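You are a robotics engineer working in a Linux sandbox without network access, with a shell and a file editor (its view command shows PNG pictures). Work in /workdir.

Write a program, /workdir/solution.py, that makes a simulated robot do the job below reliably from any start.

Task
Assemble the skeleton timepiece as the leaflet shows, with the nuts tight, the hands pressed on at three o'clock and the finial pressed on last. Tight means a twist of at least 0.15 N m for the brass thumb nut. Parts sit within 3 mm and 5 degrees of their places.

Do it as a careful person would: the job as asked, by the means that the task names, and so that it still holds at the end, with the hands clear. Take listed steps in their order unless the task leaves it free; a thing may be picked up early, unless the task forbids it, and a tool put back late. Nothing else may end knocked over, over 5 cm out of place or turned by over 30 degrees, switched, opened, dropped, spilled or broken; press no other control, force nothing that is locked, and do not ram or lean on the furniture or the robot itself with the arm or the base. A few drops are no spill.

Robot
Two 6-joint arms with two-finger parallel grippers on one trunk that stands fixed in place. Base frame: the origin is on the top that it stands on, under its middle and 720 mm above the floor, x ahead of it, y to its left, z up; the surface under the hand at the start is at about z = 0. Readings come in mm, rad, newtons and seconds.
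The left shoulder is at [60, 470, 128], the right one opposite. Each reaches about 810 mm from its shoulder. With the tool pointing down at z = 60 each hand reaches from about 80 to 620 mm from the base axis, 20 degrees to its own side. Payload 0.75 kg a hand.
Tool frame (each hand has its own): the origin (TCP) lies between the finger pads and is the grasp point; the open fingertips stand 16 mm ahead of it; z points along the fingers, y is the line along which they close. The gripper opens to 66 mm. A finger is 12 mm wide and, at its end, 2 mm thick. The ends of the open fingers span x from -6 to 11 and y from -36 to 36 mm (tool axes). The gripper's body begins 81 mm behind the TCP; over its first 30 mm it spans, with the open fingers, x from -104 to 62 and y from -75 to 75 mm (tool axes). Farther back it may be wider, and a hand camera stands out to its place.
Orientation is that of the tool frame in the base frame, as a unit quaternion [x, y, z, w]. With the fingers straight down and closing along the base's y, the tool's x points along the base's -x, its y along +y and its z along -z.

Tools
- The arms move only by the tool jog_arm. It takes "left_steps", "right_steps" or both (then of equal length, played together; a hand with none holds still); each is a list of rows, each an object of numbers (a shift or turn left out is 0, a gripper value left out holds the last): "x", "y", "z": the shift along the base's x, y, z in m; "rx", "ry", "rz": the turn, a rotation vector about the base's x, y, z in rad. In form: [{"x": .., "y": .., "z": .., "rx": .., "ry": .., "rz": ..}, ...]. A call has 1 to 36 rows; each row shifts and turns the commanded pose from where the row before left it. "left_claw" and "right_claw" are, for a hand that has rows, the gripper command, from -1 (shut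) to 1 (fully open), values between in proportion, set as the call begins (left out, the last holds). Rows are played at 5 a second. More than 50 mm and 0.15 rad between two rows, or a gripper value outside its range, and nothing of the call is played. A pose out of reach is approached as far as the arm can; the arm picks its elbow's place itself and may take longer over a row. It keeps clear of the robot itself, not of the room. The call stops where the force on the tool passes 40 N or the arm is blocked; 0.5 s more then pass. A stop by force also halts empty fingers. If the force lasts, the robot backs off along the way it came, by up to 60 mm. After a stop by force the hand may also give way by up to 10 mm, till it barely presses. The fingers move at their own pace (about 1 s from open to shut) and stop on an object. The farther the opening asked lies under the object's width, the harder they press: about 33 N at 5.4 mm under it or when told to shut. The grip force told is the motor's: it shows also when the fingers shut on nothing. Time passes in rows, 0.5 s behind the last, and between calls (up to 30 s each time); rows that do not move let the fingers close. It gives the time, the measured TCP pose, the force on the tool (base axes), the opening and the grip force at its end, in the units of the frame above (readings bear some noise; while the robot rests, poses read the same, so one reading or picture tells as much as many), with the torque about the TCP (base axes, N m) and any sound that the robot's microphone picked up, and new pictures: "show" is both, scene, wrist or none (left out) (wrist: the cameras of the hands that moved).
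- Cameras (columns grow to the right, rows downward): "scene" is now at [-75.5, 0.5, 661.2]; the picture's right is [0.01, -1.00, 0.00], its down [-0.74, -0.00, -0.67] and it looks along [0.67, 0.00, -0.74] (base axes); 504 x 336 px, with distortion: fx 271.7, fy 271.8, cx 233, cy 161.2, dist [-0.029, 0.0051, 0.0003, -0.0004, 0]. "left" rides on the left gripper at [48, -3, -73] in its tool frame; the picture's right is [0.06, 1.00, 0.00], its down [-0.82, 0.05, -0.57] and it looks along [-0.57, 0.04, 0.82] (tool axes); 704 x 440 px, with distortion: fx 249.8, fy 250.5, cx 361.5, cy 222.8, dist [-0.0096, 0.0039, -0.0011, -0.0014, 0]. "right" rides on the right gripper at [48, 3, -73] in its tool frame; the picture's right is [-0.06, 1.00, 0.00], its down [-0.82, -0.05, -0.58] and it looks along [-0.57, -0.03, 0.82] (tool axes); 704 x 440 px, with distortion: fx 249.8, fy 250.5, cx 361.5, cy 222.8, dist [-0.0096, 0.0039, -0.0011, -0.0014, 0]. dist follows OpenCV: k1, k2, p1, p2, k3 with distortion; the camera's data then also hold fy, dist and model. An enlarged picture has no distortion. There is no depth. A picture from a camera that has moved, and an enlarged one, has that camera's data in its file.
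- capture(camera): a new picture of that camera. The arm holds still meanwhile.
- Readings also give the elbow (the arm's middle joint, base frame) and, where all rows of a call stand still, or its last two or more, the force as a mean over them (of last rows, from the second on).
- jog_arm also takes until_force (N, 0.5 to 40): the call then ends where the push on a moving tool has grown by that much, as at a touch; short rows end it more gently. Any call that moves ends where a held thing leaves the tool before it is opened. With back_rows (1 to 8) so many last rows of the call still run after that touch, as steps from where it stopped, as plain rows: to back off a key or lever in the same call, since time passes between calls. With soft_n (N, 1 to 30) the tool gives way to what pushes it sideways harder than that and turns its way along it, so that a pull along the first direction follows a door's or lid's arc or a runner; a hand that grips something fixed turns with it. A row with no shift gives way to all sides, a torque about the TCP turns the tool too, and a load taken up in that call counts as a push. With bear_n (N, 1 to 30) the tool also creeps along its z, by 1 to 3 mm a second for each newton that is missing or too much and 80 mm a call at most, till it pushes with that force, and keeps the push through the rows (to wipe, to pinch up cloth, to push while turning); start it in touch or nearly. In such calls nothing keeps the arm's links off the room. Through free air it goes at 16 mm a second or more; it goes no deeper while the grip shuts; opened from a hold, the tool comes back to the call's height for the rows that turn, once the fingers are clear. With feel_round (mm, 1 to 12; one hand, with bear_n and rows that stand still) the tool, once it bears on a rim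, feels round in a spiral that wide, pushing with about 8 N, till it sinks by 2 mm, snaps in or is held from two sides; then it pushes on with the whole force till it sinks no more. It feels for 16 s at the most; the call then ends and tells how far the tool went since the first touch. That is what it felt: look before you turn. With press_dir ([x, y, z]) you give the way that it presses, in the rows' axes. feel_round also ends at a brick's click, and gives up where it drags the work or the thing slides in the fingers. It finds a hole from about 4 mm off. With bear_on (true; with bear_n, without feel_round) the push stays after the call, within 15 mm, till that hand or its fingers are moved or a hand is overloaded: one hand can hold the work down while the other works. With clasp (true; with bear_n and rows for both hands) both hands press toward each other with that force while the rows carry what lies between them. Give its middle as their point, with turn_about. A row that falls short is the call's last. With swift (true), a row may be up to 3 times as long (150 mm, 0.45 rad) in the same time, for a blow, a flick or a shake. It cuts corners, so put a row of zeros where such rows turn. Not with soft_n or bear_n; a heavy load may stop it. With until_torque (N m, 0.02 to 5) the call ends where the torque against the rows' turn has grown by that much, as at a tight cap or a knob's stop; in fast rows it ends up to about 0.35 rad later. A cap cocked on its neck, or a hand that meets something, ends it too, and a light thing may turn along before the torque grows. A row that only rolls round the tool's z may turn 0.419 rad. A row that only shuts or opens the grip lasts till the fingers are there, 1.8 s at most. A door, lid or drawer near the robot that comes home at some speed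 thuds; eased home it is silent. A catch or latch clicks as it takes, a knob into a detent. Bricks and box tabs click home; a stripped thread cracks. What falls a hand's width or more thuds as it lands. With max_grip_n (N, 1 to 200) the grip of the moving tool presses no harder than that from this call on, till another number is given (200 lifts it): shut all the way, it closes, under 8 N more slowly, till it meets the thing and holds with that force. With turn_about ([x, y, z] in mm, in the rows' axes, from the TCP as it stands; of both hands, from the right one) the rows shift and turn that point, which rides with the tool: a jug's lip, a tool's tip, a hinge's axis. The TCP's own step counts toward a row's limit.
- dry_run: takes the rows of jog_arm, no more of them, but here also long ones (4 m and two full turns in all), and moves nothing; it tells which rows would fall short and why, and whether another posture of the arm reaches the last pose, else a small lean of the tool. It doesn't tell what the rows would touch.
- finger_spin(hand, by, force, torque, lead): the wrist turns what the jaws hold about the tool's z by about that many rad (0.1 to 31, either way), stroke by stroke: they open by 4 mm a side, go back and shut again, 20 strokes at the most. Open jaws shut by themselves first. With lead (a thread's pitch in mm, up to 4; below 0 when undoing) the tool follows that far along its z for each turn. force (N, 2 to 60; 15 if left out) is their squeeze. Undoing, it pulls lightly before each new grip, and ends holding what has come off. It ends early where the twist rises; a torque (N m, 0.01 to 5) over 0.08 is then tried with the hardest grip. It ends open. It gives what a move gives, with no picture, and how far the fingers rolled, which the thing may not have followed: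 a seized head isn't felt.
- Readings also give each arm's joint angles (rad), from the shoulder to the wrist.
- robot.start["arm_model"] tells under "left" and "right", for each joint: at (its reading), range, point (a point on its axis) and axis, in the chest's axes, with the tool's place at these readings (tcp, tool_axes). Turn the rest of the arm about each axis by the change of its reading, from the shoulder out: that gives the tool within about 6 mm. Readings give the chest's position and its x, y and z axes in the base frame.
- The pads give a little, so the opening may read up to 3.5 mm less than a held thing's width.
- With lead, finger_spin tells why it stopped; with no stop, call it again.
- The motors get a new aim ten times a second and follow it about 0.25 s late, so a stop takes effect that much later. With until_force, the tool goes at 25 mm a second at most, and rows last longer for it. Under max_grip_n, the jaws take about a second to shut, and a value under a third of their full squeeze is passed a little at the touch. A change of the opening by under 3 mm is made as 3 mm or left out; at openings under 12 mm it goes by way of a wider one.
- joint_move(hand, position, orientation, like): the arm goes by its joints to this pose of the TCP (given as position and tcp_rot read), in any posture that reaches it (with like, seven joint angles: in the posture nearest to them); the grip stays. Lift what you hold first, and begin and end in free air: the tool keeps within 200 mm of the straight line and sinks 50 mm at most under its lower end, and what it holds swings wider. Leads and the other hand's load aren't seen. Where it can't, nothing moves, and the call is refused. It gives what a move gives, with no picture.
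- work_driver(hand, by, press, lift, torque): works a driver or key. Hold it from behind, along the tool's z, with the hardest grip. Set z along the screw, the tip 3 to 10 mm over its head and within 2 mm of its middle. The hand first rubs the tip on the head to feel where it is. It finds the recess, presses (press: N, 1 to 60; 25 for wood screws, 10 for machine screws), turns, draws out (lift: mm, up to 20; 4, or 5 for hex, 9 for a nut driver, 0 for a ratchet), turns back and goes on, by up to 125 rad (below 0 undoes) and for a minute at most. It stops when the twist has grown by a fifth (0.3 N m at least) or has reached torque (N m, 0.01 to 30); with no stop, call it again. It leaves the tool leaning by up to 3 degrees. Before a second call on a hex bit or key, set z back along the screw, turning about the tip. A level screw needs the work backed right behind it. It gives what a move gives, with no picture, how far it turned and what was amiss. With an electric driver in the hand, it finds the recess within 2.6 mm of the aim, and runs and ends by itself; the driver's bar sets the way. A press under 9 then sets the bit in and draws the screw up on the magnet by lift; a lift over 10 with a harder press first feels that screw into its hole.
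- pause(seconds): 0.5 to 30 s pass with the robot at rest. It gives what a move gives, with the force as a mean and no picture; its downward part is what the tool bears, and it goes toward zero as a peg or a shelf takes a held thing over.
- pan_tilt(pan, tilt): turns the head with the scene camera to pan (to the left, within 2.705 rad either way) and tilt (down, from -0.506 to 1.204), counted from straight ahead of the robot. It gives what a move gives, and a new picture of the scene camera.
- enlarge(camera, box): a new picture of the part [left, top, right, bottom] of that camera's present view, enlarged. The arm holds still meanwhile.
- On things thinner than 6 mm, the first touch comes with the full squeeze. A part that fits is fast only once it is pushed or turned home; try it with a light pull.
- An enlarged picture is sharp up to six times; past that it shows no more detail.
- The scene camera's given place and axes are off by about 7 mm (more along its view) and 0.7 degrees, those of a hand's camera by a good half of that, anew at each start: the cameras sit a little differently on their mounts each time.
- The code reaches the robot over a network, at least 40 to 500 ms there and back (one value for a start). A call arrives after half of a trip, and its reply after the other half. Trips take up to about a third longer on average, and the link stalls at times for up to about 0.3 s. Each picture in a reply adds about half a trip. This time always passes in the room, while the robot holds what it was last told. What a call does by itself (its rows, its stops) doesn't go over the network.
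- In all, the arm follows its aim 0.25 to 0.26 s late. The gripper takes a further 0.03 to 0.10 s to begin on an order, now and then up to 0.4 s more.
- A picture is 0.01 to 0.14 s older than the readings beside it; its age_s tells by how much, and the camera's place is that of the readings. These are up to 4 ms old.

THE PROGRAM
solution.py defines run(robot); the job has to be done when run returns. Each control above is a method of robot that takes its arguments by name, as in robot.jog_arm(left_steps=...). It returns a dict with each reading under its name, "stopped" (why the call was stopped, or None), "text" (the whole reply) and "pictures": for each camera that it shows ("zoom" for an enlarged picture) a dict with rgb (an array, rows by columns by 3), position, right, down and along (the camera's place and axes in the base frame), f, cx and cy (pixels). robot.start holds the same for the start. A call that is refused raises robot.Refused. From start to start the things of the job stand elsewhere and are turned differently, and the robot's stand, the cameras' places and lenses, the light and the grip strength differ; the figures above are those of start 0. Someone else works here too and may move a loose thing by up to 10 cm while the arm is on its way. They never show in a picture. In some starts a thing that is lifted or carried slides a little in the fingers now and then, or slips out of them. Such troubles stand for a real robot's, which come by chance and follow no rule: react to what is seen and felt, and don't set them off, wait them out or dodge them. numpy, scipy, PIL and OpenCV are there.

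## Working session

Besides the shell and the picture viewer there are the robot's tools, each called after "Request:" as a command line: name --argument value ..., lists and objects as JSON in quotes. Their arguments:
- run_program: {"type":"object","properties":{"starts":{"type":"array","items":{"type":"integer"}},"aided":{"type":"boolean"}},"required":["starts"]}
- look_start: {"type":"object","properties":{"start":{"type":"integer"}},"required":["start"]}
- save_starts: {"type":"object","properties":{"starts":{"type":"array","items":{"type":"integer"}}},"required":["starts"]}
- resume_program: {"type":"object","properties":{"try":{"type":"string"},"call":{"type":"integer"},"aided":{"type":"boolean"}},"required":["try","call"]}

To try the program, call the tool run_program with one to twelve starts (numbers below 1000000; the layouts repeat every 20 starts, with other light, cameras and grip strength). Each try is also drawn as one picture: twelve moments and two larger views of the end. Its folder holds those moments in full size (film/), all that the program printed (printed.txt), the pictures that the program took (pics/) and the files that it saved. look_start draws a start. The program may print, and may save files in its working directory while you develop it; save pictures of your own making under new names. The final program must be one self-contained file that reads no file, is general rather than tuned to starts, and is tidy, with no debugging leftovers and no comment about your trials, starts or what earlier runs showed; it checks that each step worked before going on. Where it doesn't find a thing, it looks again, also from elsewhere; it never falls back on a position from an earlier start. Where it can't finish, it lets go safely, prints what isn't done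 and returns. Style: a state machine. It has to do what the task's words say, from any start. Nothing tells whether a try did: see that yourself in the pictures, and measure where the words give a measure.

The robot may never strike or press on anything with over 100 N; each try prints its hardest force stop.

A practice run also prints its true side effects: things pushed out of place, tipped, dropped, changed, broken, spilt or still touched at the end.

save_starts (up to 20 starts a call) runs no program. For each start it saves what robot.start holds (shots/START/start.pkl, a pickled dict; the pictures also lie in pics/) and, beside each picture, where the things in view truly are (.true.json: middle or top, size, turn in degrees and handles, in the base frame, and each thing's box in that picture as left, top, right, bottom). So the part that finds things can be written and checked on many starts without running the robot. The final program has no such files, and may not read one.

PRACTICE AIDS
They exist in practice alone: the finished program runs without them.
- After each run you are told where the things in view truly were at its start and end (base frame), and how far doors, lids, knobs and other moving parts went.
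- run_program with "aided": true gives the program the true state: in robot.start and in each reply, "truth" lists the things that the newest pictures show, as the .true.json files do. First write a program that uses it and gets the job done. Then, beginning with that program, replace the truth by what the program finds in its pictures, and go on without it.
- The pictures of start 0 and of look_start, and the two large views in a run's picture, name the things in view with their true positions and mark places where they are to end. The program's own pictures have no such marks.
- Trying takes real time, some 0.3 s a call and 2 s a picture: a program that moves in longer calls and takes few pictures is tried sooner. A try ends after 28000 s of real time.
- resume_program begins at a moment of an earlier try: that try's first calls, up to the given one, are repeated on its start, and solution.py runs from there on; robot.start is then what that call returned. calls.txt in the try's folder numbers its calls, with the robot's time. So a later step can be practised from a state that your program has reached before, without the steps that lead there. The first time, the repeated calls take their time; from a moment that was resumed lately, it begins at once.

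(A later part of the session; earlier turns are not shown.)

Request:
run_program --starts '[34,35,38,39,44,52,53,57]' --aided true

```text
start 34: the program ran to its end; ended at 910 s after 668 calls; force stops 0; side effects: ck nut0 is still touched; picture: runs/044_start34/film.png
truly, at the start (base frame, mm): mainspring barrel middle [472.0, 367.0, 32.0], turned 52.0 degrees; center wheel middle [351.0, 399.0, 22.0], turned 143.0 degrees; third wheel middle [476.0, 250.0, 32.0], turned -90.0 degrees; fourth wheel middle [450.0, 177.0, 32.0], turned -163.0 degrees; escape wheel middle [347.0, 277.0, 32.0], turned 5.0 degrees; pallet anchor middle [331.0, 197.0, 32.0], turned -90.0 degrees; bridge bar middle [281.0, 0.0, 24.0], turned -90.0 degrees; clock face middle [377.0, -370.0, 19.0], turned 119.0 degrees; bell stem middle [437.0, -168.0, 35.0], turned -29.0 degrees; steel bell middle [494.0, -247.0, 20.0], turned 114.0 degrees; brass thumb nut middle [297.0, -158.0, 17.0], turned 100.0 degrees; brass thumb nut middle [316.0, -330.0, 17.0], turned -90.0 degrees; short hour pointer middle [406.0, -195.0, 15.0], turned -90.0 degrees; long minute pointer middle [440.0, -229.0, 15.0], turned -2.0 degrees; brass finial middle [458.0, -378.0, 17.0], turned -81.0 degrees; timepiece back plate middle [418.0, 0.0, 68.0], turned -90.0 degrees
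truly, at the end (base frame, mm): mainspring barrel middle [396.0, 75.0, 58.0], turned 7.0 degrees; center wheel middle [396.0, 37.0, 58.0], turned 101.0 degrees; third wheel middle [396.0, 4.0, 58.0], turned -157.0 degrees; fourth wheel middle [396.0, -26.0, 58.0], turned -160.0 degrees; bridge bar middle [397.0, 7.0, 85.0], turned -90.0 degrees; clock face middle [377.0, -370.0, 19.0], turned 120.0 degrees; bell stem middle [456.0, -50.0, 61.0], turned -23.0 degrees; steel bell middle [456.0, -50.0, 78.0], turned 159.0 degrees; brass thumb nut middle [396.0, 118.0, 96.0], turned 96.0 degrees; brass thumb nut middle [297.0, -158.0, 17.0], turned 100.0 degrees; brass thumb nut middle [316.0, -330.0, 17.0], turned -90.0 degrees; long minute pointer middle [441.0, -229.0, 15.0], turned -2.0 degrees; brass finial middle [458.0, -378.0, 17.0], turned -81.0 degrees; timepiece back plate middle [418.0, 0.0, 68.0], turned -90.0 degrees; clock job board middle [366.0, 0.0, 12.0], turned -90.0 degrees; small wash tub middle [644.0, 100.0, 45.0], turned -90.0 degrees
#136 step 1, pick: stopped in row 6 (left hand): the held thing left the tool; the commanded pose is now the measured one
#147 step 1, pick: it is not where it was
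#668   File "solution.py", line 2398, in tighten
#668     elif self.wring():
#668          ~~~~~~~~~~^^
#668   File "solution.py", line 2369, in wring
#668     self.idle += [twists[-1]] * (twists[-1] < RESISTING)
#668                  ~~~~~~~~~~~~~^~~~~~~~~~~~~~~~~~~~~~~~~~
#668 TypeError: can't multiply sequence by non-int of type 'numpy.bool'
#668 calls 668 robot time 910.0 wall 2358 cpu 82

start 35: the program ran to its end; ended at 783 s after 700 calls; force stops 1, the hardest at 51 N; side effects: ck nut1 is still touched; picture: runs/044_start35/film.png
truly, at the start (base frame, mm): mainspring barrel middle [472.0, 426.0, 32.0], turned -34.0 degrees; center wheel middle [414.0, 274.0, 32.0], turned 1.0 degrees; third wheel middle [540.0, 342.0, 22.0], turned 113.0 degrees; fourth wheel middle [496.0, 233.0, 32.0], turned 55.0 degrees; pallet anchor middle [333.0, 225.0, 32.0], turned -159.0 degrees; brass pillar middle [322.0, 384.0, 33.0], turned -95.0 degrees; bridge bar middle [281.0, 50.0, 24.0], turned -90.0 degrees; clock face middle [421.0, -341.0, 13.0], turned 173.0 degrees; bell stem middle [330.0, -146.0, 35.0], turned 137.0 degrees; steel bell middle [481.0, -220.0, 20.0], turned -90.0 degrees; brass thumb nut middle [289.0, -136.0, 17.0], turned -7.0 degrees; brass thumb nut middle [326.0, -210.0, 17.0], turned -90.0 degrees; brass thumb nut middle [313.0, -348.0, 10.0], turned 44.0 degrees; short hour pointer middle [397.0, -114.0, 15.0], turned -176.0 degrees; long minute pointer middle [366.0, -175.0, 15.0], turned -2.0 degrees; timepiece back plate middle [418.0, 50.0, 68.0], turned -90.0 degrees
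truly, at the end (base frame, mm): mainspring barrel middle [396.0, 124.0, 58.0], turned -101.0 degrees; center wheel middle [396.0, 88.0, 58.0], turned -21.0 degrees; third wheel middle [395.0, 54.0, 58.0], turned 112.0 degrees; fourth wheel middle [396.0, 24.0, 58.0], turned 6.0 degrees; escape wheel middle [396.0, -3.0, 58.0], turned 79.0 degrees; pallet anchor middle [395.0, -23.0, 58.0], turned -90.0 degrees; brass pillar middle [396.0, 169.0, 59.0], turned 12.0 degrees; bridge bar middle [396.0, 55.0, 85.0], turned -90.0 degrees; clock face middle [421.0, -341.0, 12.0], turned 174.0 degrees; bell stem middle [456.0, 0.0, 61.0], turned 136.0 degrees; steel bell middle [456.0, 1.0, 78.0], turned -81.0 degrees; brass thumb nut middle [289.0, -136.0, 17.0], turned -7.0 degrees; brass thumb nut middle [396.0, 168.0, 96.0], turned 123.0 degrees; brass thumb nut middle [313.0, -348.0, 10.0], turned 46.0 degrees; long minute pointer middle [366.0, -175.0, 15.0], turned -2.0 degrees; brass finial middle [481.0, -300.0, 17.0], turned -90.0 degrees
#464 step 9, seat: stopped in row 9 (right hand): the force on the tool passed its limit at 51 N (the readings are from after the stop); the commanded pose is now the measured one
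#700   File "solution.py", line 2398, in tighten
#700     elif self.wring():
#700          ~~~~~~~~~~^^
#700   File "solution.py", line 2369, in wring
#700     self.idle += [twists[-1]] * (twists[-1] < RESISTING)
#700                  ~~~~~~~~~~~~~^~~~~~~~~~~~~~~~~~~~~~~~~~
#700 TypeError: can't multiply sequence by non-int of type 'numpy.bool'
#700 calls 700 robot time 783.4 wall 1968 cpu 101

start 38: the program ran to its end; ended at 806 s after 682 calls; force stops 0; side effects: ck nut0 is still touched; picture: runs/044_start38/film.png
truly, at the start (base frame, mm): mainspring barrel middle [471.0, 382.0, 32.0], turned 7.0 degrees; center wheel middle [318.0, 366.0, 32.0], turned -29.0 degrees; third wheel middle [426.0, 250.0, 32.0], turned -90.0 degrees; fourth wheel middle [393.0, 177.0, 32.0], turned 170.0 degrees; escape wheel middle [296.0, 293.0, 32.0], turned -86.0 degrees; pallet anchor middle [281.0, 197.0, 32.0], turned -90.0 degrees; bridge bar middle [231.0, 0.0, 24.0], turned -90.0 degrees; clock face middle [424.0, -234.0, 17.0], turned 150.0 degrees; bell stem middle [335.0, -217.0, 35.0], turned 88.0 degrees; steel bell middle [305.0, -403.0, 17.0], turned 82.0 degrees; brass thumb nut middle [276.0, -260.0, 17.0], turned -90.0 degrees; brass thumb nut middle [278.0, -302.0, 17.0], turned 100.0 degrees; short hour pointer middle [372.0, -197.0, 15.0], turned -60.0 degrees; long minute pointer middle [399.0, -388.0, 15.0], turned 177.0 degrees; brass finial middle [400.0, -348.0, 17.0], turned -177.0 degrees; timepiece back plate middle [368.0, 0.0, 68.0], turned -90.0 degrees
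truly, at the end (base frame, mm): mainspring barrel middle [345.0, 75.0, 58.0], turned -57.0 degrees; center wheel middle [346.0, 38.0, 58.0], turned -78.0 degrees; third wheel middle [347.0, 4.0, 58.0], turned 11.0 degrees; fourth wheel middle [346.0, -25.0, 58.0], turned 146.0 degrees; escape wheel middle [346.0, -52.0, 58.0], turned -121.0 degrees; pallet anchor middle [346.0, -73.0, 58.0], turned -91.0 degrees; brass pillar middle [346.0, -105.0, 59.0], turned -111.0 degrees; bridge bar middle [346.0, 5.0, 85.0], turned -90.0 degrees; clock face middle [424.0, -234.0, 17.0], turned 150.0 degrees; steel bell middle [406.0, -49.0, 78.0], turned -143.0 degrees; brass thumb nut middle [346.0, 118.0, 96.0], turned 80.0 degrees; brass thumb nut middle [276.0, -260.0, 17.0], turned -90.0 degrees; brass thumb nut middle [278.0, -302.0, 17.0], turned 100.0 degrees; short hour pointer middle [372.0, -197.0, 15.0], turned -60.0 degrees; long minute pointer middle [399.0, -388.0, 15.0], turned 177.0 degrees; brass finial middle [400.0, -348.0, 17.0], turned -177.0 degrees
#432 step 9, pick: the arm fell short of its way
#446 step 9, pick: the arm fell short of its way
#682   File "solution.py", line 2398, in tighten
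#682     elif self.wring():
#682          ~~~~~~~~~~^^
#682   File "solution.py", line 2369, in wring
#682     self.idle += [twists[-1]] * (twists[-1] < RESISTING)
#682                  ~~~~~~~~~~~~~^~~~~~~~~~~~~~~~~~~~~~~~~~
#682 TypeError: can't multiply sequence by non-int of type 'numpy.bool'
#682 calls 682 robot time 806.0 wall 2154 cpu 90

start 39: the program ran to its end; ended at 712 s after 628 calls; force stops 0; side effects: ck nut0 is still touched; picture: runs/044_start39/film.png
truly, at the start (base frame, mm): mainspring barrel middle [519.0, 387.0, 32.0], turned -136.0 degrees; center wheel middle [386.0, 335.0, 32.0], turned -90.0 degrees; third wheel middle [448.0, 258.0, 32.0], turned 150.0 degrees; fourth wheel middle [411.0, 190.0, 32.0], turned -90.0 degrees; escape wheel middle [236.0, 143.0, 32.0], turned 153.0 degrees; pallet anchor middle [488.0, 168.0, 32.0], turned 7.0 degrees; brass pillar middle [322.0, 415.0, 8.0], turned -2.0 degrees; brass pillar middle [365.0, 276.0, 33.0], turned 149.0 degrees; bridge bar middle [281.0, 0.0, 24.0], turned -90.0 degrees; clock face middle [444.0, -405.0, 12.0], turned 35.0 degrees; bell stem middle [481.0, -163.0, 35.0], turned 105.0 degrees; steel bell middle [493.0, -250.0, 20.0], turned 43.0 degrees; brass thumb nut middle [326.0, -260.0, 17.0], turned -90.0 degrees; brass thumb nut middle [330.0, -377.0, 17.0], turned 13.0 degrees; short hour pointer middle [347.0, -200.0, 15.0], turned -149.0 degrees; long minute pointer middle [420.0, -224.0, 15.0], turned -6.0 degrees
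truly, at the end (base frame, mm): mainspring barrel middle [396.0, 75.0, 58.0], turned 159.0 degrees; center wheel middle [396.0, 38.0, 58.0], turned -123.0 degrees; third wheel middle [396.0, 4.0, 58.0], turned -86.0 degrees; escape wheel middle [396.0, -54.0, 58.0], turned 148.0 degrees; brass pillar middle [396.0, -106.0, 59.0], turned -138.0 degrees; brass pillar middle [395.0, 118.0, 59.0], turned -98.0 degrees; bridge bar middle [397.0, 6.0, 85.0], turned -90.0 degrees; clock face middle [444.0, -405.0, 12.0], turned 36.0 degrees; steel bell middle [455.0, -50.0, 78.0], turned 65.0 degrees; brass thumb nut middle [396.0, 118.0, 96.0], turned 48.0 degrees; brass thumb nut middle [326.0, -260.0, 17.0], turned -90.0 degrees; brass thumb nut middle [330.0, -377.0, 17.0], turned 13.0 degrees; long minute pointer middle [420.0, -224.0, 15.0], turned -6.0 degrees; brass finial middle [510.0, -330.0, 17.0], turned -115.0 degrees; timepiece back plate middle [418.0, 0.0, 68.0], turned -90.0 degrees; clock job board middle [366.0, 0.0, 12.0], turned -90.0 degrees
#628   File "solution.py", line 2398, in tighten
#628     elif self.wring():
#628          ~~~~~~~~~~^^
#628   File "solution.py", line 2369, in wring
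#628     self.idle += [twists[-1]] * (twists[-1] < RESISTING)
#628                  ~~~~~~~~~~~~~^~~~~~~~~~~~~~~~~~~~~~~~~~
#628 TypeError: can't multiply sequence by non-int of type 'numpy.bool'
#628 calls 628 robot time 712.3 wall 1853 cpu 85

start 44: the program ran to its end; ended at 923 s after 557 calls; force stops 0; side effects: none; picture: runs/044_start44/film.png
truly, at the start (base frame, mm): mainspring barrel middle [540.0, 312.0, 30.0], turned -147.0 degrees; center wheel middle [386.0, 285.0, 32.0], turned -90.0 degrees; third wheel middle [476.0, 200.0, 32.0], turned -90.0 degrees; fourth wheel middle [430.0, 121.0, 32.0], turned 92.0 degrees; pallet anchor middle [331.0, 147.0, 32.0], turned -90.0 degrees; brass pillar middle [254.0, 373.0, 8.0], turned 1.0 degrees; brass pillar middle [261.0, 114.0, 33.0], turned -135.0 degrees; bridge bar middle [281.0, -50.0, 24.0], turned -90.0 degrees; clock face middle [372.0, -453.0, 12.0], turned 161.0 degrees; bell stem middle [511.0, -222.0, 35.0], turned -58.0 degrees; steel bell middle [487.0, -352.0, 20.0], turned 45.0 degrees; brass thumb nut middle [307.0, -217.0, 17.0], turned 57.0 degrees; brass thumb nut middle [334.0, -340.0, 17.0], turned 130.0 degrees; brass thumb nut middle [316.0, -380.0, 17.0], turned -90.0 degrees; short hour pointer middle [419.0, -212.0, 15.0], turned -134.0 degrees; long minute pointer middle [363.0, -446.0, 5.0], turned -80.0 degrees
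truly, at the end (base frame, mm): mainspring barrel middle [396.0, 24.0, 58.0], turned 146.0 degrees; center wheel middle [396.0, -13.0, 58.0], turned -124.0 degrees; third wheel middle [395.0, -46.0, 58.0], turned -151.0 degrees; fourth wheel middle [447.0, -55.0, 54.0], turned 16.0 degrees; escape wheel middle [223.0, 48.0, 32.0], turned 79.0 degrees; pallet anchor middle [331.0, 147.0, 32.0], turned -90.0 degrees; brass pillar middle [254.0, 373.0, 8.0], turned 1.0 degrees; brass pillar middle [261.0, 114.0, 33.0], turned -135.0 degrees; bridge bar middle [281.0, -50.0, 24.0], turned -90.0 degrees; clock face middle [372.0, -454.0, 12.0], turned 161.0 degrees; bell stem middle [511.0, -222.0, 35.0], turned -58.0 degrees; steel bell middle [487.0, -352.0, 20.0], turned 45.0 degrees; brass thumb nut middle [307.0, -217.0, 17.0], turned 57.0 degrees; brass thumb nut middle [334.0, -340.0, 17.0], turned 130.0 degrees; brass thumb nut middle [316.0, -380.0, 17.0], turned -90.0 degrees; brass finial middle [510.0, -412.0, 17.0], turned 172.0 degrees
#257 step 4, align: stopped in row 2 (left hand): the held thing left the tool; the commanded pose is now the measured one
#557 not done: fourth wheel, escape wheel, pallet anchor, bell stem, brass pillar, brass pillar, steel bell, bridge bar, brass thumb nut, brass thumb nut, brass thumb nut, clock face, hour hand, minute hand, finial
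#557 calls 557 robot time 923.2 wall 1684 cpu 129

start 52: the program ran to its end; ended at 960 s after 631 calls; force stops 0; side effects: ck nut1 is still touched; picture: runs/044_start52/film.png
truly, at the start (base frame, mm): mainspring barrel middle [514.0, 438.0, 32.0], turned -146.0 degrees; center wheel middle [386.0, 385.0, 32.0], turned -90.0 degrees; third wheel middle [437.0, 293.0, 32.0], turned 126.0 degrees; fourth wheel middle [419.0, 230.0, 32.0], turned 1.0 degrees; pallet anchor middle [354.0, 246.0, 32.0], turned -118.0 degrees; brass pillar middle [293.0, 466.0, 8.0], turned 1.0 degrees; bridge bar middle [281.0, 50.0, 24.0], turned -90.0 degrees; clock face middle [388.0, -226.0, 18.0], turned -119.0 degrees; bell stem middle [403.0, -164.0, 35.0], turned 83.0 degrees; steel bell middle [481.0, -220.0, 20.0], turned -90.0 degrees; brass thumb nut middle [326.0, -140.0, 17.0], turned -90.0 degrees; brass thumb nut middle [326.0, -210.0, 17.0], turned -90.0 degrees; brass thumb nut middle [314.0, -353.0, 11.0], turned -4.0 degrees; short hour pointer middle [494.0, -105.0, 15.0], turned 172.0 degrees; long minute pointer middle [416.0, -200.0, 15.0], turned -90.0 degrees; timepiece back plate middle [418.0, 50.0, 68.0], turned -90.0 degrees
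truly, at the end (base frame, mm): mainspring barrel middle [396.0, 124.0, 58.0], turned 125.0 degrees; center wheel middle [397.0, 87.0, 58.0], turned -113.0 degrees; third wheel middle [396.0, 54.0, 58.0], turned 82.0 degrees; fourth wheel middle [396.0, 23.0, 58.0], turned -31.0 degrees; escape wheel middle [396.0, -3.0, 58.0], turned -170.0 degrees; brass pillar middle [397.0, -56.0, 59.0], turned 102.0 degrees; brass pillar middle [396.0, 168.0, 59.0], turned -12.0 degrees; bridge bar middle [396.0, 56.0, 85.0], turned -90.0 degrees; bell stem middle [456.0, 0.0, 61.0], turned 65.0 degrees; brass thumb nut middle [326.0, -140.0, 17.0], turned -90.0 degrees; brass thumb nut middle [396.0, 168.0, 96.0], turned 47.0 degrees; brass thumb nut middle [314.0, -353.0, 11.0], turned -4.0 degrees; brass finial middle [488.0, -280.0, 17.0], turned 108.0 degrees; timepiece back plate middle [418.0, 50.0, 68.0], turned -90.0 degrees; clock job board middle [366.0, 50.0, 12.0], turned -90.0 degrees; small wash tub middle [644.0, 150.0, 45.0], turned -90.0 degrees
#631   File "solution.py", line 2398, in tighten
#631     elif self.wring():
#631          ~~~~~~~~~~^^
#631   File "solution.py", line 2369, in wring
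#631     self.idle += [twists[-1]] * (twists[-1] < RESISTING)
#631                  ~~~~~~~~~~~~~^~~~~~~~~~~~~~~~~~~~~~~~~~
#631 TypeError: can't multiply sequence by non-int of type 'numpy.bool'
#631 calls 631 robot time 959.5 wall 2352 cpu 132

start 53: the program ran to its end; ended at 771 s after 626 calls; force stops 0; side effects: ck nut0 is still touched; picture: runs/044_start53/film.png
truly, at the start (base frame, mm): mainspring barrel middle [543.0, 368.0, 29.0], turned 54.0 degrees; center wheel middle [377.0, 408.0, 20.0], turned 168.0 degrees; third wheel middle [492.0, 266.0, 32.0], turned -67.0 degrees; fourth wheel middle [411.0, 190.0, 32.0], turned -90.0 degrees; escape wheel middle [366.0, 255.0, 32.0], turned -90.0 degrees; pallet anchor middle [340.0, 202.0, 32.0], turned 54.0 degrees; brass pillar middle [330.0, 318.0, 33.0], turned 133.0 degrees; bridge bar middle [281.0, 0.0, 24.0], turned -90.0 degrees; clock face middle [418.0, -400.0, 12.0], turned 128.0 degrees; bell stem middle [373.0, -187.0, 35.0], turned -152.0 degrees; steel bell middle [501.0, -389.0, 20.0], turned -1.0 degrees; brass thumb nut middle [241.0, -175.0, 17.0], turned -134.0 degrees; brass thumb nut middle [326.0, -260.0, 17.0], turned -90.0 degrees; brass thumb nut middle [316.0, -330.0, 17.0], turned -90.0 degrees; short hour pointer middle [416.0, -175.0, 15.0], turned -152.0 degrees; long minute pointer middle [485.0, -273.0, 15.0], turned -68.0 degrees
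truly, at the end (base frame, mm): mainspring barrel middle [396.0, 74.0, 58.0], turned -69.0 degrees; center wheel middle [396.0, 37.0, 58.0], turned -79.0 degrees; third wheel middle [396.0, 4.0, 58.0], turned -123.0 degrees; escape wheel middle [396.0, -53.0, 58.0], turned -119.0 degrees; brass pillar middle [396.0, -106.0, 59.0], turned 68.0 degrees; brass pillar middle [396.0, 118.0, 59.0], turned 43.0 degrees; bridge bar middle [396.0, 5.0, 85.0], turned -90.0 degrees; clock face middle [418.0, -401.0, 12.0], turned 127.0 degrees; bell stem middle [456.0, -51.0, 61.0], turned -141.0 degrees; brass thumb nut middle [396.0, 118.0, 96.0], turned -6.0 degrees; brass thumb nut middle [326.0, -260.0, 17.0], turned -90.0 degrees; brass thumb nut middle [316.0, -330.0, 17.0], turned -90.0 degrees; short hour pointer middle [416.0, -175.0, 15.0], turned -152.0 degrees; long minute pointer middle [485.0, -274.0, 15.0], turned -68.0 degrees; brass finial middle [447.0, -323.0, 17.0], turned 5.0 degrees; timepiece back plate middle [418.0, 0.0, 68.0], turned -90.0 degrees
#626   File "solution.py", line 2398, in tighten
#626     elif self.wring():
#626          ~~~~~~~~~~^^
#626   File "solution.py", line 2369, in wring
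#626     self.idle += [twists[-1]] * (twists[-1] < RESISTING)
#626                  ~~~~~~~~~~~~~^~~~~~~~~~~~~~~~~~~~~~~~~~
#626 TypeError: can't multiply sequence by non-int of type 'numpy.bool'
#626 calls 626 robot time 770.7 wall 2045 cpu 90

start 57: the program ran to its end; ended at 991 s after 674 calls; force stops 0; side effects: ck nut0 is still touched; picture: runs/044_start57/film.png
truly, at the start (base frame, mm): mainspring barrel middle [529.0, 327.0, 32.0], turned 92.0 degrees; center wheel middle [379.0, 426.0, 20.0], turned 128.0 degrees; third wheel middle [360.0, 317.0, 32.0], turned -103.0 degrees; fourth wheel middle [426.0, 175.0, 32.0], turned 16.0 degrees; escape wheel middle [228.0, 96.0, 32.0], turned -72.0 degrees; pallet anchor middle [495.0, 210.0, 32.0], turned -116.0 degrees; brass pillar middle [313.0, 422.0, 8.0], turned 179.0 degrees; brass pillar middle [187.0, -19.0, 23.0], turned -41.0 degrees; bridge bar middle [281.0, 0.0, 24.0], turned -90.0 degrees; clock face middle [350.0, -316.0, 17.0], turned 85.0 degrees; bell stem middle [396.0, -209.0, 35.0], turned -149.0 degrees; steel bell middle [483.0, -257.0, 20.0], turned -79.0 degrees; brass thumb nut middle [250.0, -177.0, 17.0], turned 64.0 degrees; brass thumb nut middle [326.0, -260.0, 17.0], turned -90.0 degrees; brass thumb nut middle [327.0, -379.0, 17.0], turned -147.0 degrees; short hour pointer middle [352.0, -192.0, 15.0], turned 140.0 degrees
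truly, at the end (base frame, mm): mainspring barrel middle [396.0, 76.0, 58.0], turned 35.0 degrees; center wheel middle [397.0, 38.0, 58.0], turned -35.0 degrees; third wheel middle [396.0, 4.0, 58.0], turned -66.0 degrees; fourth wheel middle [396.0, -26.0, 58.0], turned 56.0 degrees; escape wheel middle [396.0, -53.0, 58.0], turned -94.0 degrees; pallet anchor middle [396.0, -73.0, 58.0], turned -90.0 degrees; brass pillar middle [396.0, -106.0, 59.0], turned 116.0 degrees; brass pillar middle [395.0, 118.0, 59.0], turned 100.0 degrees; bridge bar middle [395.0, 7.0, 85.0], turned -90.0 degrees; clock face middle [350.0, -316.0, 17.0], turned 85.0 degrees; steel bell middle [456.0, -50.0, 78.0], turned -43.0 degrees; brass thumb nut middle [396.0, 118.0, 96.0], turned -89.0 degrees; brass thumb nut middle [326.0, -260.0, 17.0], turned -90.0 degrees; brass thumb nut middle [327.0, -379.0, 17.0], turned -147.0 degrees; short hour pointer middle [352.0, -192.0, 15.0], turned 140.0 degrees; long minute pointer middle [393.0, -395.0, 12.0], turned -53.0 degrees
#218 step 3, pick: stopped in row 6 (left hand): the held thing left the tool; the commanded pose is now the measured one
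#383 step 7, pick: stopped in row 6 (right hand): the held thing left the tool; the commanded pose is now the measured one
#674   File "solution.py", line 2398, in tighten
#674     elif self.wring():
#674          ~~~~~~~~~~^^
#674   File "solution.py", line 2369, in wring
#674     self.idle += [twists[-1]] * (twists[-1] < RESISTING)
#674                  ~~~~~~~~~~~~~^~~~~~~~~~~~~~~~~~~~~~~~~~
#674 TypeError: can't multiply sequence by non-int of type 'numpy.bool'
#674 calls 674 robot time 991.0 wall 2348 cpu 120
```

```bash
cd /workdir && cat src/l_fasten.py && grep -n "\] \* (" src/*.py | grep -v "#dev"
```

```text
# ------------------------------------------------------- screwing, pressing

THREAD_PITCH, FREE_TURNS = 1.0, 5.8
RESISTING, TIGHT = 0.12, 0.2


def plan_strokes(arms, scene, part, seat):
    """The move with the longest strokes on a nut, and the spins of one stroke (clockwise)."""
    best = (-NEVER,)
    for arm, pitch in product(arms, rad([0, 10, 20, 30, 40])):
        hold = Hold(NUT, NUT.bands[0], pitch, 9)
        poses = seat @ SPINS @ hold.T
        able = (pose_costs(arm, scene, poses, hold.opening, 40, part) < 12) & (arm.leeway(poses) > 0.17)
        able &= np.abs(arm.joints(poses)[:, 5]) < 2.6
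        for first in np.flatnonzero(able):
            spins = (first - np.arange(len(SPINS))) % len(SPINS)
            spins = spins[:able[spins].argmin()]
            best = max(best, (len(spins) - 9 * pitch, arm, hold, SPINS[spins]), key=lambda plan: plan[0])
    if best[0] < 0:
        raise Mishap("found no way to turn it")
    _, arm, hold, spins = best
    trace('strokes', arm.side, np.degrees(hold.pitch), len(spins))  #dev
    return Move(0, arm, part, hold, np.eye(4), spins[0] @ hold.T, seat), spins


class Screwing(Handling):
    """Runs a nut that stands on its stud down, stroke by stroke, and tightens it."""

    def __init__(self, scout, part, step):
        seat = scout.scene.plate.T @ step.seat
        part.T = raised(seat, np.clip(part.T[2, 3] - seat[2, 3], 0, 7))
        move, self.spins = plan_strokes(scout.arms, scout.scene, part, seat)
        super().__init__(scout, move)
        self.on_post = self.engaged = True
        self.friction, self.turns, self.wrings, self.heights, self.idle = 0.1, 0, 0, [], [0.03] * 2
        self.track(step)

    def twist(self):
        """The torque in the wrist's last joint, with its friction (N m, clockwise)."""
        return -self.arm.torque @ self.arm.tool()[:3, 2]

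    def stroke(self, spins, height):
        """Joint angles along a stroke, with the nut's foot at this height."""
        path = self.arm.joints(pose([*self.part.T[:2, 3], height], self.goal[:3, :3]) @ spins @ self.hold.T)
        return list(path[(len(path) - 1) % 2::2] if self.hold.pitch == 0 else path)

    def take_hold(self, spin, max_grip_n, tolerance):
        self.grip = spin @ self.hold.T
        self.home_in(0, tolerance)
        self.shut(max_grip_n)

    def run_down(self, turns):
        """A brisk stroke with a light grip, of so many turns at most."""
        spins = self.spins[:int(turns * len(SPINS)) + 1]
        self.take_hold(spins[0], 8, 2)
        self.turns += (len(spins) - 1) / len(SPINS)
        self.arm.follow(self.stroke(spins, self.part.T[2, 3] - 2), touching=True, swift=True)
        trace('stroke', self.heights[-1] - self.goal[2, 3], 'turns', self.turns, 'twist', self.twist(), self.arm.opening, _tr('brass thumb nut', self.goal[:3, 3]))  #dev

    def wring(self):
        """A stroke in steps with a firm grip, in small ones where the nut resists; tells whether it withstands enough.

        What the twist reads while the nut runs freely does not count.
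        The fingers hold best on the knurl's flats, so each such stroke begins at another spin.
        """
        arm, first, wary = self.arm, (0, 2, 1, 3)[self.wrings % 4], self.wrings > 0
        self.take_hold(self.spins[first], 26, 1.1)
        self.wrings += 1
        room, twists = 2 * np.pi * (len(self.spins) - 1 - first) / len(SPINS), [0, 0]
        while room > 0.1 and sum(twist > RESISTING for twist in twists) < 9:
            step = 0.02 if max(twists[-2:]) > RESISTING else 0.03 if wary and len(twists) < 5 else 0.19
            T = moved(arm.tool(arm.due), np.r_[-EZ * step, 0, 0, 0], self.part.middle)
            arm.follow([arm.joints(T)] * 2, touching=True)
            room -= step
            twists.append((self.twist() - self.friction) / np.cos(self.hold.pitch))
            trace('  wring', twists[-1], 'step', step, arm.force, arm.opening, _tr('brass thumb nut', self.goal[:3, 3]))  #dev
            if arm.opening < self.hold.least + 1.5:
                break
            self.idle += [twists[-1]] * (twists[-1] < RESISTING)
            if min(twists[-3:]) > RESISTING and np.mean(twists[-3:]) > TIGHT + np.clip(np.median(self.idle), 0, 0.04):
                return True
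        return False

    def turn_back(self):
        """Opens the fingers and takes them back to where a stroke begins; that shows the wrist's friction, too."""
        arm = self.arm
        with suppress(Mishap):
            arm.set_fingers(self.hold.opening)
        self.holding = False
        back = self.stroke(self.spins, max(self.part.T[2, 3] - 0.5, self.goal[2, 3] - 2))[::-1]
        back = back[np.abs(np.array(back)[:, 5] - arm.q[5]).argmin():]
        arm.follow(back, swift=True)
        if len(back) > 2:
            self.friction += 0.3 * (np.clip(-self.twist(), 0.05, 0.2) - self.friction)

    def tighten(self):
        """The turns so far are counted, and checked against how far the nut has sunk."""
        self.approach()
        self.close_in()
        for _ in range(14 * len(SPINS) // len(self.spins)):
            if not self.find_part(4):
                raise Mishap("the nut is not seen on its stud")
            self.heights.append(self.part.T[2, 3])
            left = FREE_TURNS - min(self.turns, (max(self.heights[:2]) - self.heights[-1]) / THREAD_PITCH + 1)
            with suppress(Mishap):
                if left > 0.2 and not self.wrings:
                    self.run_down(left)
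                elif self.wring():
                    self.tight = True
                    return
            self.turn_back()
        raise Mishap("it did not get tight")
src/b_shapes.py:25:        circles = [(self.r1, self.z1)] * ("t" in self.use) + [(self.r0, self.z0)] * ("b" in self.use)
src/e_search.py:167:    axes = [tilt * x, tilt * y] * (tilt > 0.03) + [0.09 * z] * (kind.keyed and kind is not DIAL)
src/e_search.py:249:            ways = [([0], 1, 0)] + [([np.pi], 1, 0)] * (kind is NUT or tipped and kind is not BELL and not kind.reversible)
src/f_arm.py:291:        self.friction = self.friction + [0.75, 0.3, 0.35, 0.5, 0.3, 0.6] * (found - self.friction)
src/h_scene.py:116:            rim = [a, b, c, d, (a + c) / 2, (b + d) / 2] + [(a + b) / 2, (c + d) / 2, (3 * b + d) / 4, (b + 3 * d) / 4] * (back > 20)
src/j_scout.py:110:        self.false_leads += [part] * (not genuine)
src/k_handle.py:385:        for bearing in [None] * (near and self.kind is not BRIDGE) + [0, 0.7 * self.arm.sign]:
src/l_fasten.py:79:            self.idle += [twists[-1]] * (twists[-1] < RESISTING)
```

```bash
cd /workdir && cat src/j_scout.py src/h_scene.py
```

```text
# ------------------------------------------------------- getting about, looking

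# Views of the plate for the left arm (mirrored for the right): place on the plate, distance, bearing, lean.
PLATE_VIEWS = [((0, 0), 330, 0, 10), ((0, 60), 230, -50, 15), ((0, 0), 250, -70, 30), ((0, -30), 200, -20, 35),
               ((0, 60), 280, -150, 0), ((0, 40), 330, 40, 5), ((-20, 30), 170, -60, 25), ((0, 30), 260, -10, 15),
               ((0, 20), 300, -40, 5), ((0, 50), 220, 20, 20)]
CELLS = [np.array([x, side * y, 20.0]) for side in (1, -1)
         for x, y in [(200, 130), (350, 130), (500, 130), (500, 380), (350, 380), (200, 380)]]
SURE = 0.66


class Scout:
    """Moves the arms about above the bench, and keeps the scene up to date with their cameras."""

    def __init__(self, robot):
        self.arms = [Arm(robot, "left"), Arm(robot, "right")]
        self.calibration = Calibration(self.arms)
        self.scene = Scene()
        self.false_leads, self.hunches, self.examined, self.last_seen = [], [], [], {}

    @staticmethod
    def rest(arm):
        point = arm.shoulder * [1, 0.85, 0] + [220, 0, 260]
        T = pose(point, tool_axes(arm.bearing(point), 0))
        if np.linalg.norm(arm.tool()[:3, 3] - point) > 40:
            arm.travel(T)

    def travel(self, arm, T, opening=None):
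        """Takes one arm to a pose, with the other out of its way."""
        self.rest(self.arms[1 - self.arms.index(arm)])
        arm.travel(T, opening)

    def nearest_arm(self, point):
        return min(self.arms, key=lambda arm: np.linalg.norm(arm.shoulder - point))

    def view(self, arm, point, distance, bearing=0.0, lean=0.1, slant=0.17):
        """Takes the camera to where it sees a point, as nearly in the wanted way as it can."""
        X, room = hand_points(OPEN)
        ways = [(abs(extra) + 0.3 * pull + farther / 150, farther, pull, extra)
                for extra in rad(np.arange(-10, 50, 5)) for pull in (0, 0.3, 0.6, 1) for farther in (0, 20, 45, 80)]
        for _, farther, pull, extra in sorted(ways):
            T = arm.viewpoint(point, distance + farther, bearing + pull * wrap(arm.bearing(point) - bearing), lean + extra, slant)
            hand = apply(T, X)
            clear = hand[:, 2].min() > CARRY_HEIGHT and arm.crowding(T) < 10
            if clear and arm.leeway(T) > 0.15 and (self.scene.distances(hand) - room).min() > 10:
                self.travel(arm, T, OPEN)
                return True
        return False

    # The plate

    def sight_plate(self, arm, view, reach):
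        """Looks at the plate in one way, and learns from it if it shows well."""
        (x, y), distance, bearing, lean = view
        if not self.view(arm, apply(self.scene.plate.T, [x, -arm.sign * y, 20]), distance, -arm.sign * rad(bearing), rad(lean)):
            return False
        shape = self.scene.assembly()
        fit = seek_plate(arm.picture(), arm.mat, shape, self.scene.plate.T, reach)
        if fit is None:
            return False
        picture = arm.picture(apply(fit.T, PLATE.corners))
        fit = fit_edges([picture], shape, fit.T, np.zeros(3), stiffness(0.02, 5), (6, 4, 3, 2, 2))
        if fit.support < 0.65:
            return False
        self.scene.move_plate(self.calibration.learn(arm, fit))
        return True

    def calibrate(self, arm):
        arm.find_mount()
        good = 0
        for view in PLATE_VIEWS:
            good += self.sight_plate(arm, view, 40 if good else 150)
            if good == 6:
                break
        if good < 3:
            raise Mishap("the plate was not made out")
        arm.gauge_friction()

    def locate_plate(self):
        """Finds the plate anew, in case it was moved."""
        self.calibration.forget_plate()
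        seen = 0
        for view, arm in product(PLATE_VIEWS[:4], self.arms):
            seen += self.sight_plate(arm, view, 30 if seen else 120)
            if seen == 2:
                return
        raise Mishap("the plate was not made out")

    # The parts

    def missing(self, kinds):
        """Those of the kinds of which fewer parts are known than the leaflet needs."""
        known = [part.kind for part in self.scene.parts]
        return [kind for kind in kinds if known.count(kind) < sum(step.kind is kind for step in LEAFLET)]

    def accept(self, guess):
        """Notes a guessed part, unless its place is taken, it has twice proved false there, or all of its kind are mounted."""
        kind, middle = guess.kind, apply(guess.T, guess.kind.centre)
        taken = any(np.linalg.norm(middle - part.middle) < 9 for part in self.scene.parts)
        failures = sum(part.kind is kind and np.linalg.norm(middle - part.middle) < 9 for part in self.false_leads)
        mounted = sum(part.kind is kind and part.mounted for part in self.scene.parts)
        if taken or failures > 1 or mounted == sum(step.kind is kind for step in LEAFLET):
            return False
        self.scene.add(Thing(kind, guess.T))
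        return True

    def lose(self, part, place, genuine):
        """Forgets a part, which is to be sought again from some place."""
        self.scene.parts.remove(part)
        self.false_leads += [part] * (not genuine)
        if genuine or part.kind not in self.last_seen:
            self.last_seen[part.kind] = np.r_[place[:2], 20]

    def close_look(self, point, bearing):
        arm = self.nearest_arm(point)
        return self.view(arm, point, 220, bearing, slant=0.45) and Sighting(arm.picture(point + ring(52, 0, 8)), arm.mat, point)

    def examine(self, spots, wanted, bearing):
        """Looks closely at spots (each with the picture that showed it); gives the looks that left doubt."""
        doubts = []
        for seen_in, point in spots:
            near = [other for other in self.examined if np.linalg.norm(point - other) < 12]
            near += [doubt for doubt in doubts if np.linalg.norm(point - doubt.point) < 24]
            if near or self.scene.accounts_for(seen_in, point) or not set(self.missing(wanted)) - {BRIDGE}:
                continue
            self.examined.append(point)
            sighting = self.close_look(point, bearing)
            while sighting and not self.scene.accounts_for(sighting.picture, point):
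                guess = sighting.identify(KINDS, self.scene.things(), False)
                if not (guess and guess.trust > SURE and self.accept(guess)):
                    doubts.append(sighting)
                    break
        return doubts

    def resolve(self, doubts, wanted, bearing):
        """Tries the missing kinds, in any posture, on close looks that showed no part standing flat.

        What seems to be there is looked at from another side, too.
        """
        for sighting in doubts:
            kinds = [kind for kind in self.missing(wanted) if kind is not BRIDGE]
            unknown = kinds and not self.scene.accounts_for(sighting.picture, sighting.point)
            guess = unknown and sighting.identify(kinds, self.scene.things(), True)
            if guess and guess.trust > 0.5:
                middle = apply(guess.T, guess.kind.centre)
                other = self.close_look(middle, bearing - 1.9 * np.sign(middle[1]))
                trust = other.weigh(guess, self.scene.things()) if other else guess.trust - 0.1
                trace('hunch', guess.kind.name, middle, np.degrees(angle(guess.T[:3, 2], EZ)), guess.trust, trust, _tr(_NAMES.get(guess.kind.name, guess.kind.name), middle))  #dev
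                guess.trust = (guess.trust + trust) / 2
                if not (guess.trust > SURE and self.accept(guess)):
                    self.hunches.append(guess)

    def follow_hunches(self):
        """Makes do with doubtful sightings of parts that are still missing."""
        for guess in sorted(self.hunches, key=lambda guess: -guess.trust):
            if guess.trust > 0.48 and self.missing([guess.kind]):
                self.accept(guess)

    def sweep(self, points, wanted, bearing=0.0, only_new=False):
        """Looks down on these points, then closely at what stands out there; gives the wide pictures."""
        views, doubts, faint = [], [], []
        for arm in self.arms:
            spots = []
            for point in points:
                if self.nearest_arm(point) is arm and self.view(arm, point, 330, bearing):
                    picture = arm.picture()
                    views.append((picture, arm.mat))
                    if BRIDGE in self.missing(wanted):
                        fit = seek_bridge(picture, arm.mat, pose(point), 200, self.scene.things())
                        if fit and fit.support > 0.6:
                            closer = arm.picture(apply(fit.T, ring(55, 0, 8)))
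                            self.scene.add(Thing(BRIDGE, turn_bridge(closer, fit.T)))
                    spots += [(strength, picture, picture.on_level(picture.project(spot), 24)[0])
                              for spot, strength in bench_plan(picture, arm.mat).spots(self.scene.things(), 385)
                              if not only_new or self.scene.aside(spot[None])[1] > 4]
            doubts += self.examine([spot[1:] for spot in spots if spot[0] > 0.6], wanted, bearing)
            faint += [spot for spot in spots if spot[0] <= 0.6]
        self.resolve(doubts, wanted, bearing)
        faint = [spot[1:] for spot in sorted(faint, key=lambda spot: -spot[0]) if not self.scene.accounts_for(*spot[1:])]
        self.resolve(self.examine(faint[:2 + len(points) // 3], wanted, bearing), wanted, bearing)
        return views

    def survey(self):
        self.hunches, self.examined = [], []
        views = self.sweep(CELLS, KINDS + [BRIDGE])
        self.follow_hunches()
        self.scene.map_clutter(views)

    def search(self, kind, attempt):
        """Looks for a part where it was last seen, then ever farther from there.

        The first time, what lay there from the start is passed over; later it is all seen from other sides.
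        """
        self.hunches, self.examined = [], []
        place, known = self.last_seen.get(kind), len(self.scene.parts)
        cells = CELLS if place is None else [place] + sorted(CELLS, key=lambda cell: np.linalg.norm(cell - place))
        for cell in cells:
            self.sweep([cell], [kind], (0, 0.8, -0.8)[attempt % 3], place is not None and attempt % 3 == 0)
            if any(part.kind is kind for part in self.scene.parts[known:]):
                return True
        self.follow_hunches()
        return False


# ------------------------------------------------------------------- scene

BENCH, BENCH_HALF, BENCH_DENSITY = np.array([400.0, 0, 12]), np.array([320, 560]), 0.7
CARRY_HEIGHT, MAT_BEVEL = 150, 2.5


def bench_plan(picture, mat):
    return Plan(picture, mat, BENCH, BENCH_HALF, BENCH_DENSITY)


def signed_distance(mask):
    out, within = (cv2.distanceTransform(m.astype(np.uint8), cv2.DIST_L2, 5) for m in (~mask, mask))
    return np.minimum(out, 1000) / BENCH_DENSITY - np.minimum(within, 1000) / BENCH_DENSITY


class Scene:
    """What is known to be on the bench: the plate, the parts, the mat, and low or bulky clutter."""

    def __init__(self):
        self.plate = Thing(PLATE, pose([400, 0, PLATE_LEVEL]))
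        self.parts, self.tried_grips = [], []
        self.maps, self.mat_back = None, 525

    def things(self, without=None):
        return [thing for thing in [self.plate] + self.parts if thing is not without]

    def screens(self, point, reach, without=None):
        return [(thing.kind.solids, thing.T) for thing in self.things(without)
                if np.linalg.norm(thing.middle - point) < reach + thing.kind.radius]

    def assembly(self):
        """The shape of the plate with what is mounted on it."""
        return PLATE.solids + [Mounted(part.kind.solids, inv(self.plate.T) @ part.T) for part in self.parts if part.mounted]

    def move_plate(self, T):
        shift = T @ inv(self.plate.T)
        for thing in [self.plate] + [part for part in self.parts if part.mounted]:
            thing.T = shift @ thing.T

    def accounts_for(self, picture, point):
        """Whether a known part is seen at a point."""
        return any(picture.covers(apply(part.T, part.kind.corners), point, 4) for part in self.parts)

    def map_clutter(self, views):
        """Marks what no view shows as ground and no known thing accounts for."""
        blue = ground = low = strange = False
        for picture, mat in views:
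            plan = bench_plan(picture, mat)
            near, unknown = plan.within(430), ~plan.covered(self.things())
            blue, ground = blue | plan.blue & near, ground | (plan.ground > 0.7) & near
            low = low | (plan.small() > 0.5) & unknown & near
            strange = strange | (plan.strange() > 0.5) & unknown
        blue = cv2.morphologyEx(blue.astype(np.uint8), cv2.MORPH_OPEN, np.ones((15, 15), np.uint8))
        mat = cv2.fillConvexPoly(np.zeros_like(blue), cv2.boxPoints(cv2.minAreaRect(cv2.findNonZero(blue))).astype(np.int32), 1)
        covered = np.zeros_like(blue)
        cv2.fillConvexPoly(covered, cv2.convexHull(self.cells(apply(self.plate.T, PLATE.corners))), 1)
        masks = mat > 0, low & ~ground, bulky(strange & ~ground & (covered == 0), BENCH_DENSITY)
        self.maps = np.dstack([signed_distance(mask) for mask in masks]) - [MAT_BEVEL, 0, 0]
        self.mat_back = plan.points[mat > 0][:, 0].max()

    def add(self, part):
        """Notes a part. What was taken for clutter in its place is the part itself."""
        self.parts.append(part)
        if self.maps is not None:
            footprint = np.zeros(self.maps.shape[:2], np.uint8)
            cv2.fillConvexPoly(footprint, cv2.convexHull(self.cells(apply(part.T, part.kind.corners))), 1)
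            self.maps[..., 1] = signed_distance((self.maps[..., 1] < 0) & ~grown(footprint, 7 * BENCH_DENSITY))

    @staticmethod
    def cells(X):
        cells = (np.clip(X[..., :2] - BENCH[:2], -BENCH_HALF, BENCH_HALF - 3) + BENCH_HALF) * BENCH_DENSITY
        return np.round(cells).astype(np.int32)

    def aside(self, X):
        """How far points are, seen from above, from the mat, from low clutter and from bulky things."""
        if self.maps is None:
            return np.zeros(len(X)), np.full(len(X), 100.0), self.mat_back + 10 - X[:, 0]
        cells = self.cells(X)
        return self.maps[cells[:, 1], cells[:, 0]].T

    def free_places(self, part):
        """The roomiest level place for a part in each of some stretches of the bench."""
        X = np.array([[x, y, 35.0] for x in range(190, 500, 10) for y in range(-300, 300, 10)])
        mat, low, bulk = self.aside(X)
        gaps = [thing.kind.distance(apply(inv(thing.T), X - EZ * 15)) for thing in self.things(part)]
        room = np.minimum.reduce(gaps + [low + 8, bulk - 20, np.abs(mat) + 14]) - min(part.kind.radius, 30)
        X[:, 2], merit = np.where(mat < 0, MAT, TABLE), np.minimum(room, 30) - 0.02 * np.abs(X[:, 0] - 300) - 5 * (mat > 0)
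        stretches = [np.flatnonzero((X[:, 1] >= y) & (X[:, 1] < y + 120) & (room > 10)) for y in range(-300, 300, 120)]
        return [X[stretch[merit[stretch].argmax()]] for stretch in stretches if len(stretch)]

    def distances(self, X, without=None):
        """How far each point is from everything (up to 25 mm), and how far from bulky things if they stand upright.

        Bulky things rise behind the mat at least as steeply as the leaflet. Height over the mat
        or the table counts for more than other distances, as it is known better.
        """
        flat = X.reshape(-1, 3)
        z, (mat, low, bulk) = flat[:, 2], self.aside(flat)
        d = np.minimum.reduce([2.4 * (z - TABLE), outside(mat, 2.4 * (z - MAT), -999, 0), outside(low, z, -99, 24),
                               np.maximum(bulk - 8, 0.57 * z - 0.82 * (flat[:, 0] - self.mat_back - 8))])
        for thing in self.things(without):
            corners = apply(thing.T, thing.kind.corners)
            near = np.flatnonzero(z < corners[:, 2].max() + 25)
            near = near[((flat[near, :2] > corners.min(0)[:2] - 25) & (flat[near, :2] < corners.max(0)[:2] + 25)).all(1)]
            d[near] = np.minimum(d[near], thing.kind.distance(apply(inv(thing.T), flat[near])))
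        return np.stack([np.minimum(d, 25), outside(bulk - 8, z, -99, 93)]).reshape(2, *X.shape[:-1])


@lru_cache(64)
def hand_points(opening):
    """Points on the fingers and the gripper's body (tool frame), and the extra room that each needs."""
    points, room = [], []
    for back in (0, 3, 7, 12, 18, 25, 33, 42, 52, 62):
        for side in (-1, 1):
            a, b, c, d = finger_section(back, opening, side)
            rim = [a, b, c, d, (a + c) / 2, (b + d) / 2] + [(a + b) / 2, (c + d) / 2, (3 * b + d) / 4, (b + 3 * d) / 4] * (back > 20)
            points += rim
            room += [0.06 * back] * len(rim)
    body = [(x, y, -81) for x in np.linspace(-104, 62, 10) for y in np.linspace(-75, 75, 9)]
    body += [(x, y, z) for z in (-100, -125) for x in (-104, 70) for y in np.linspace(-75, 75, 9)]
    body += [(x, y, -68) for x in (38, 62) for y in (-22, 0, 22)]
    return np.vstack([points, body]), np.r_[room, [9] * len(body)]
```

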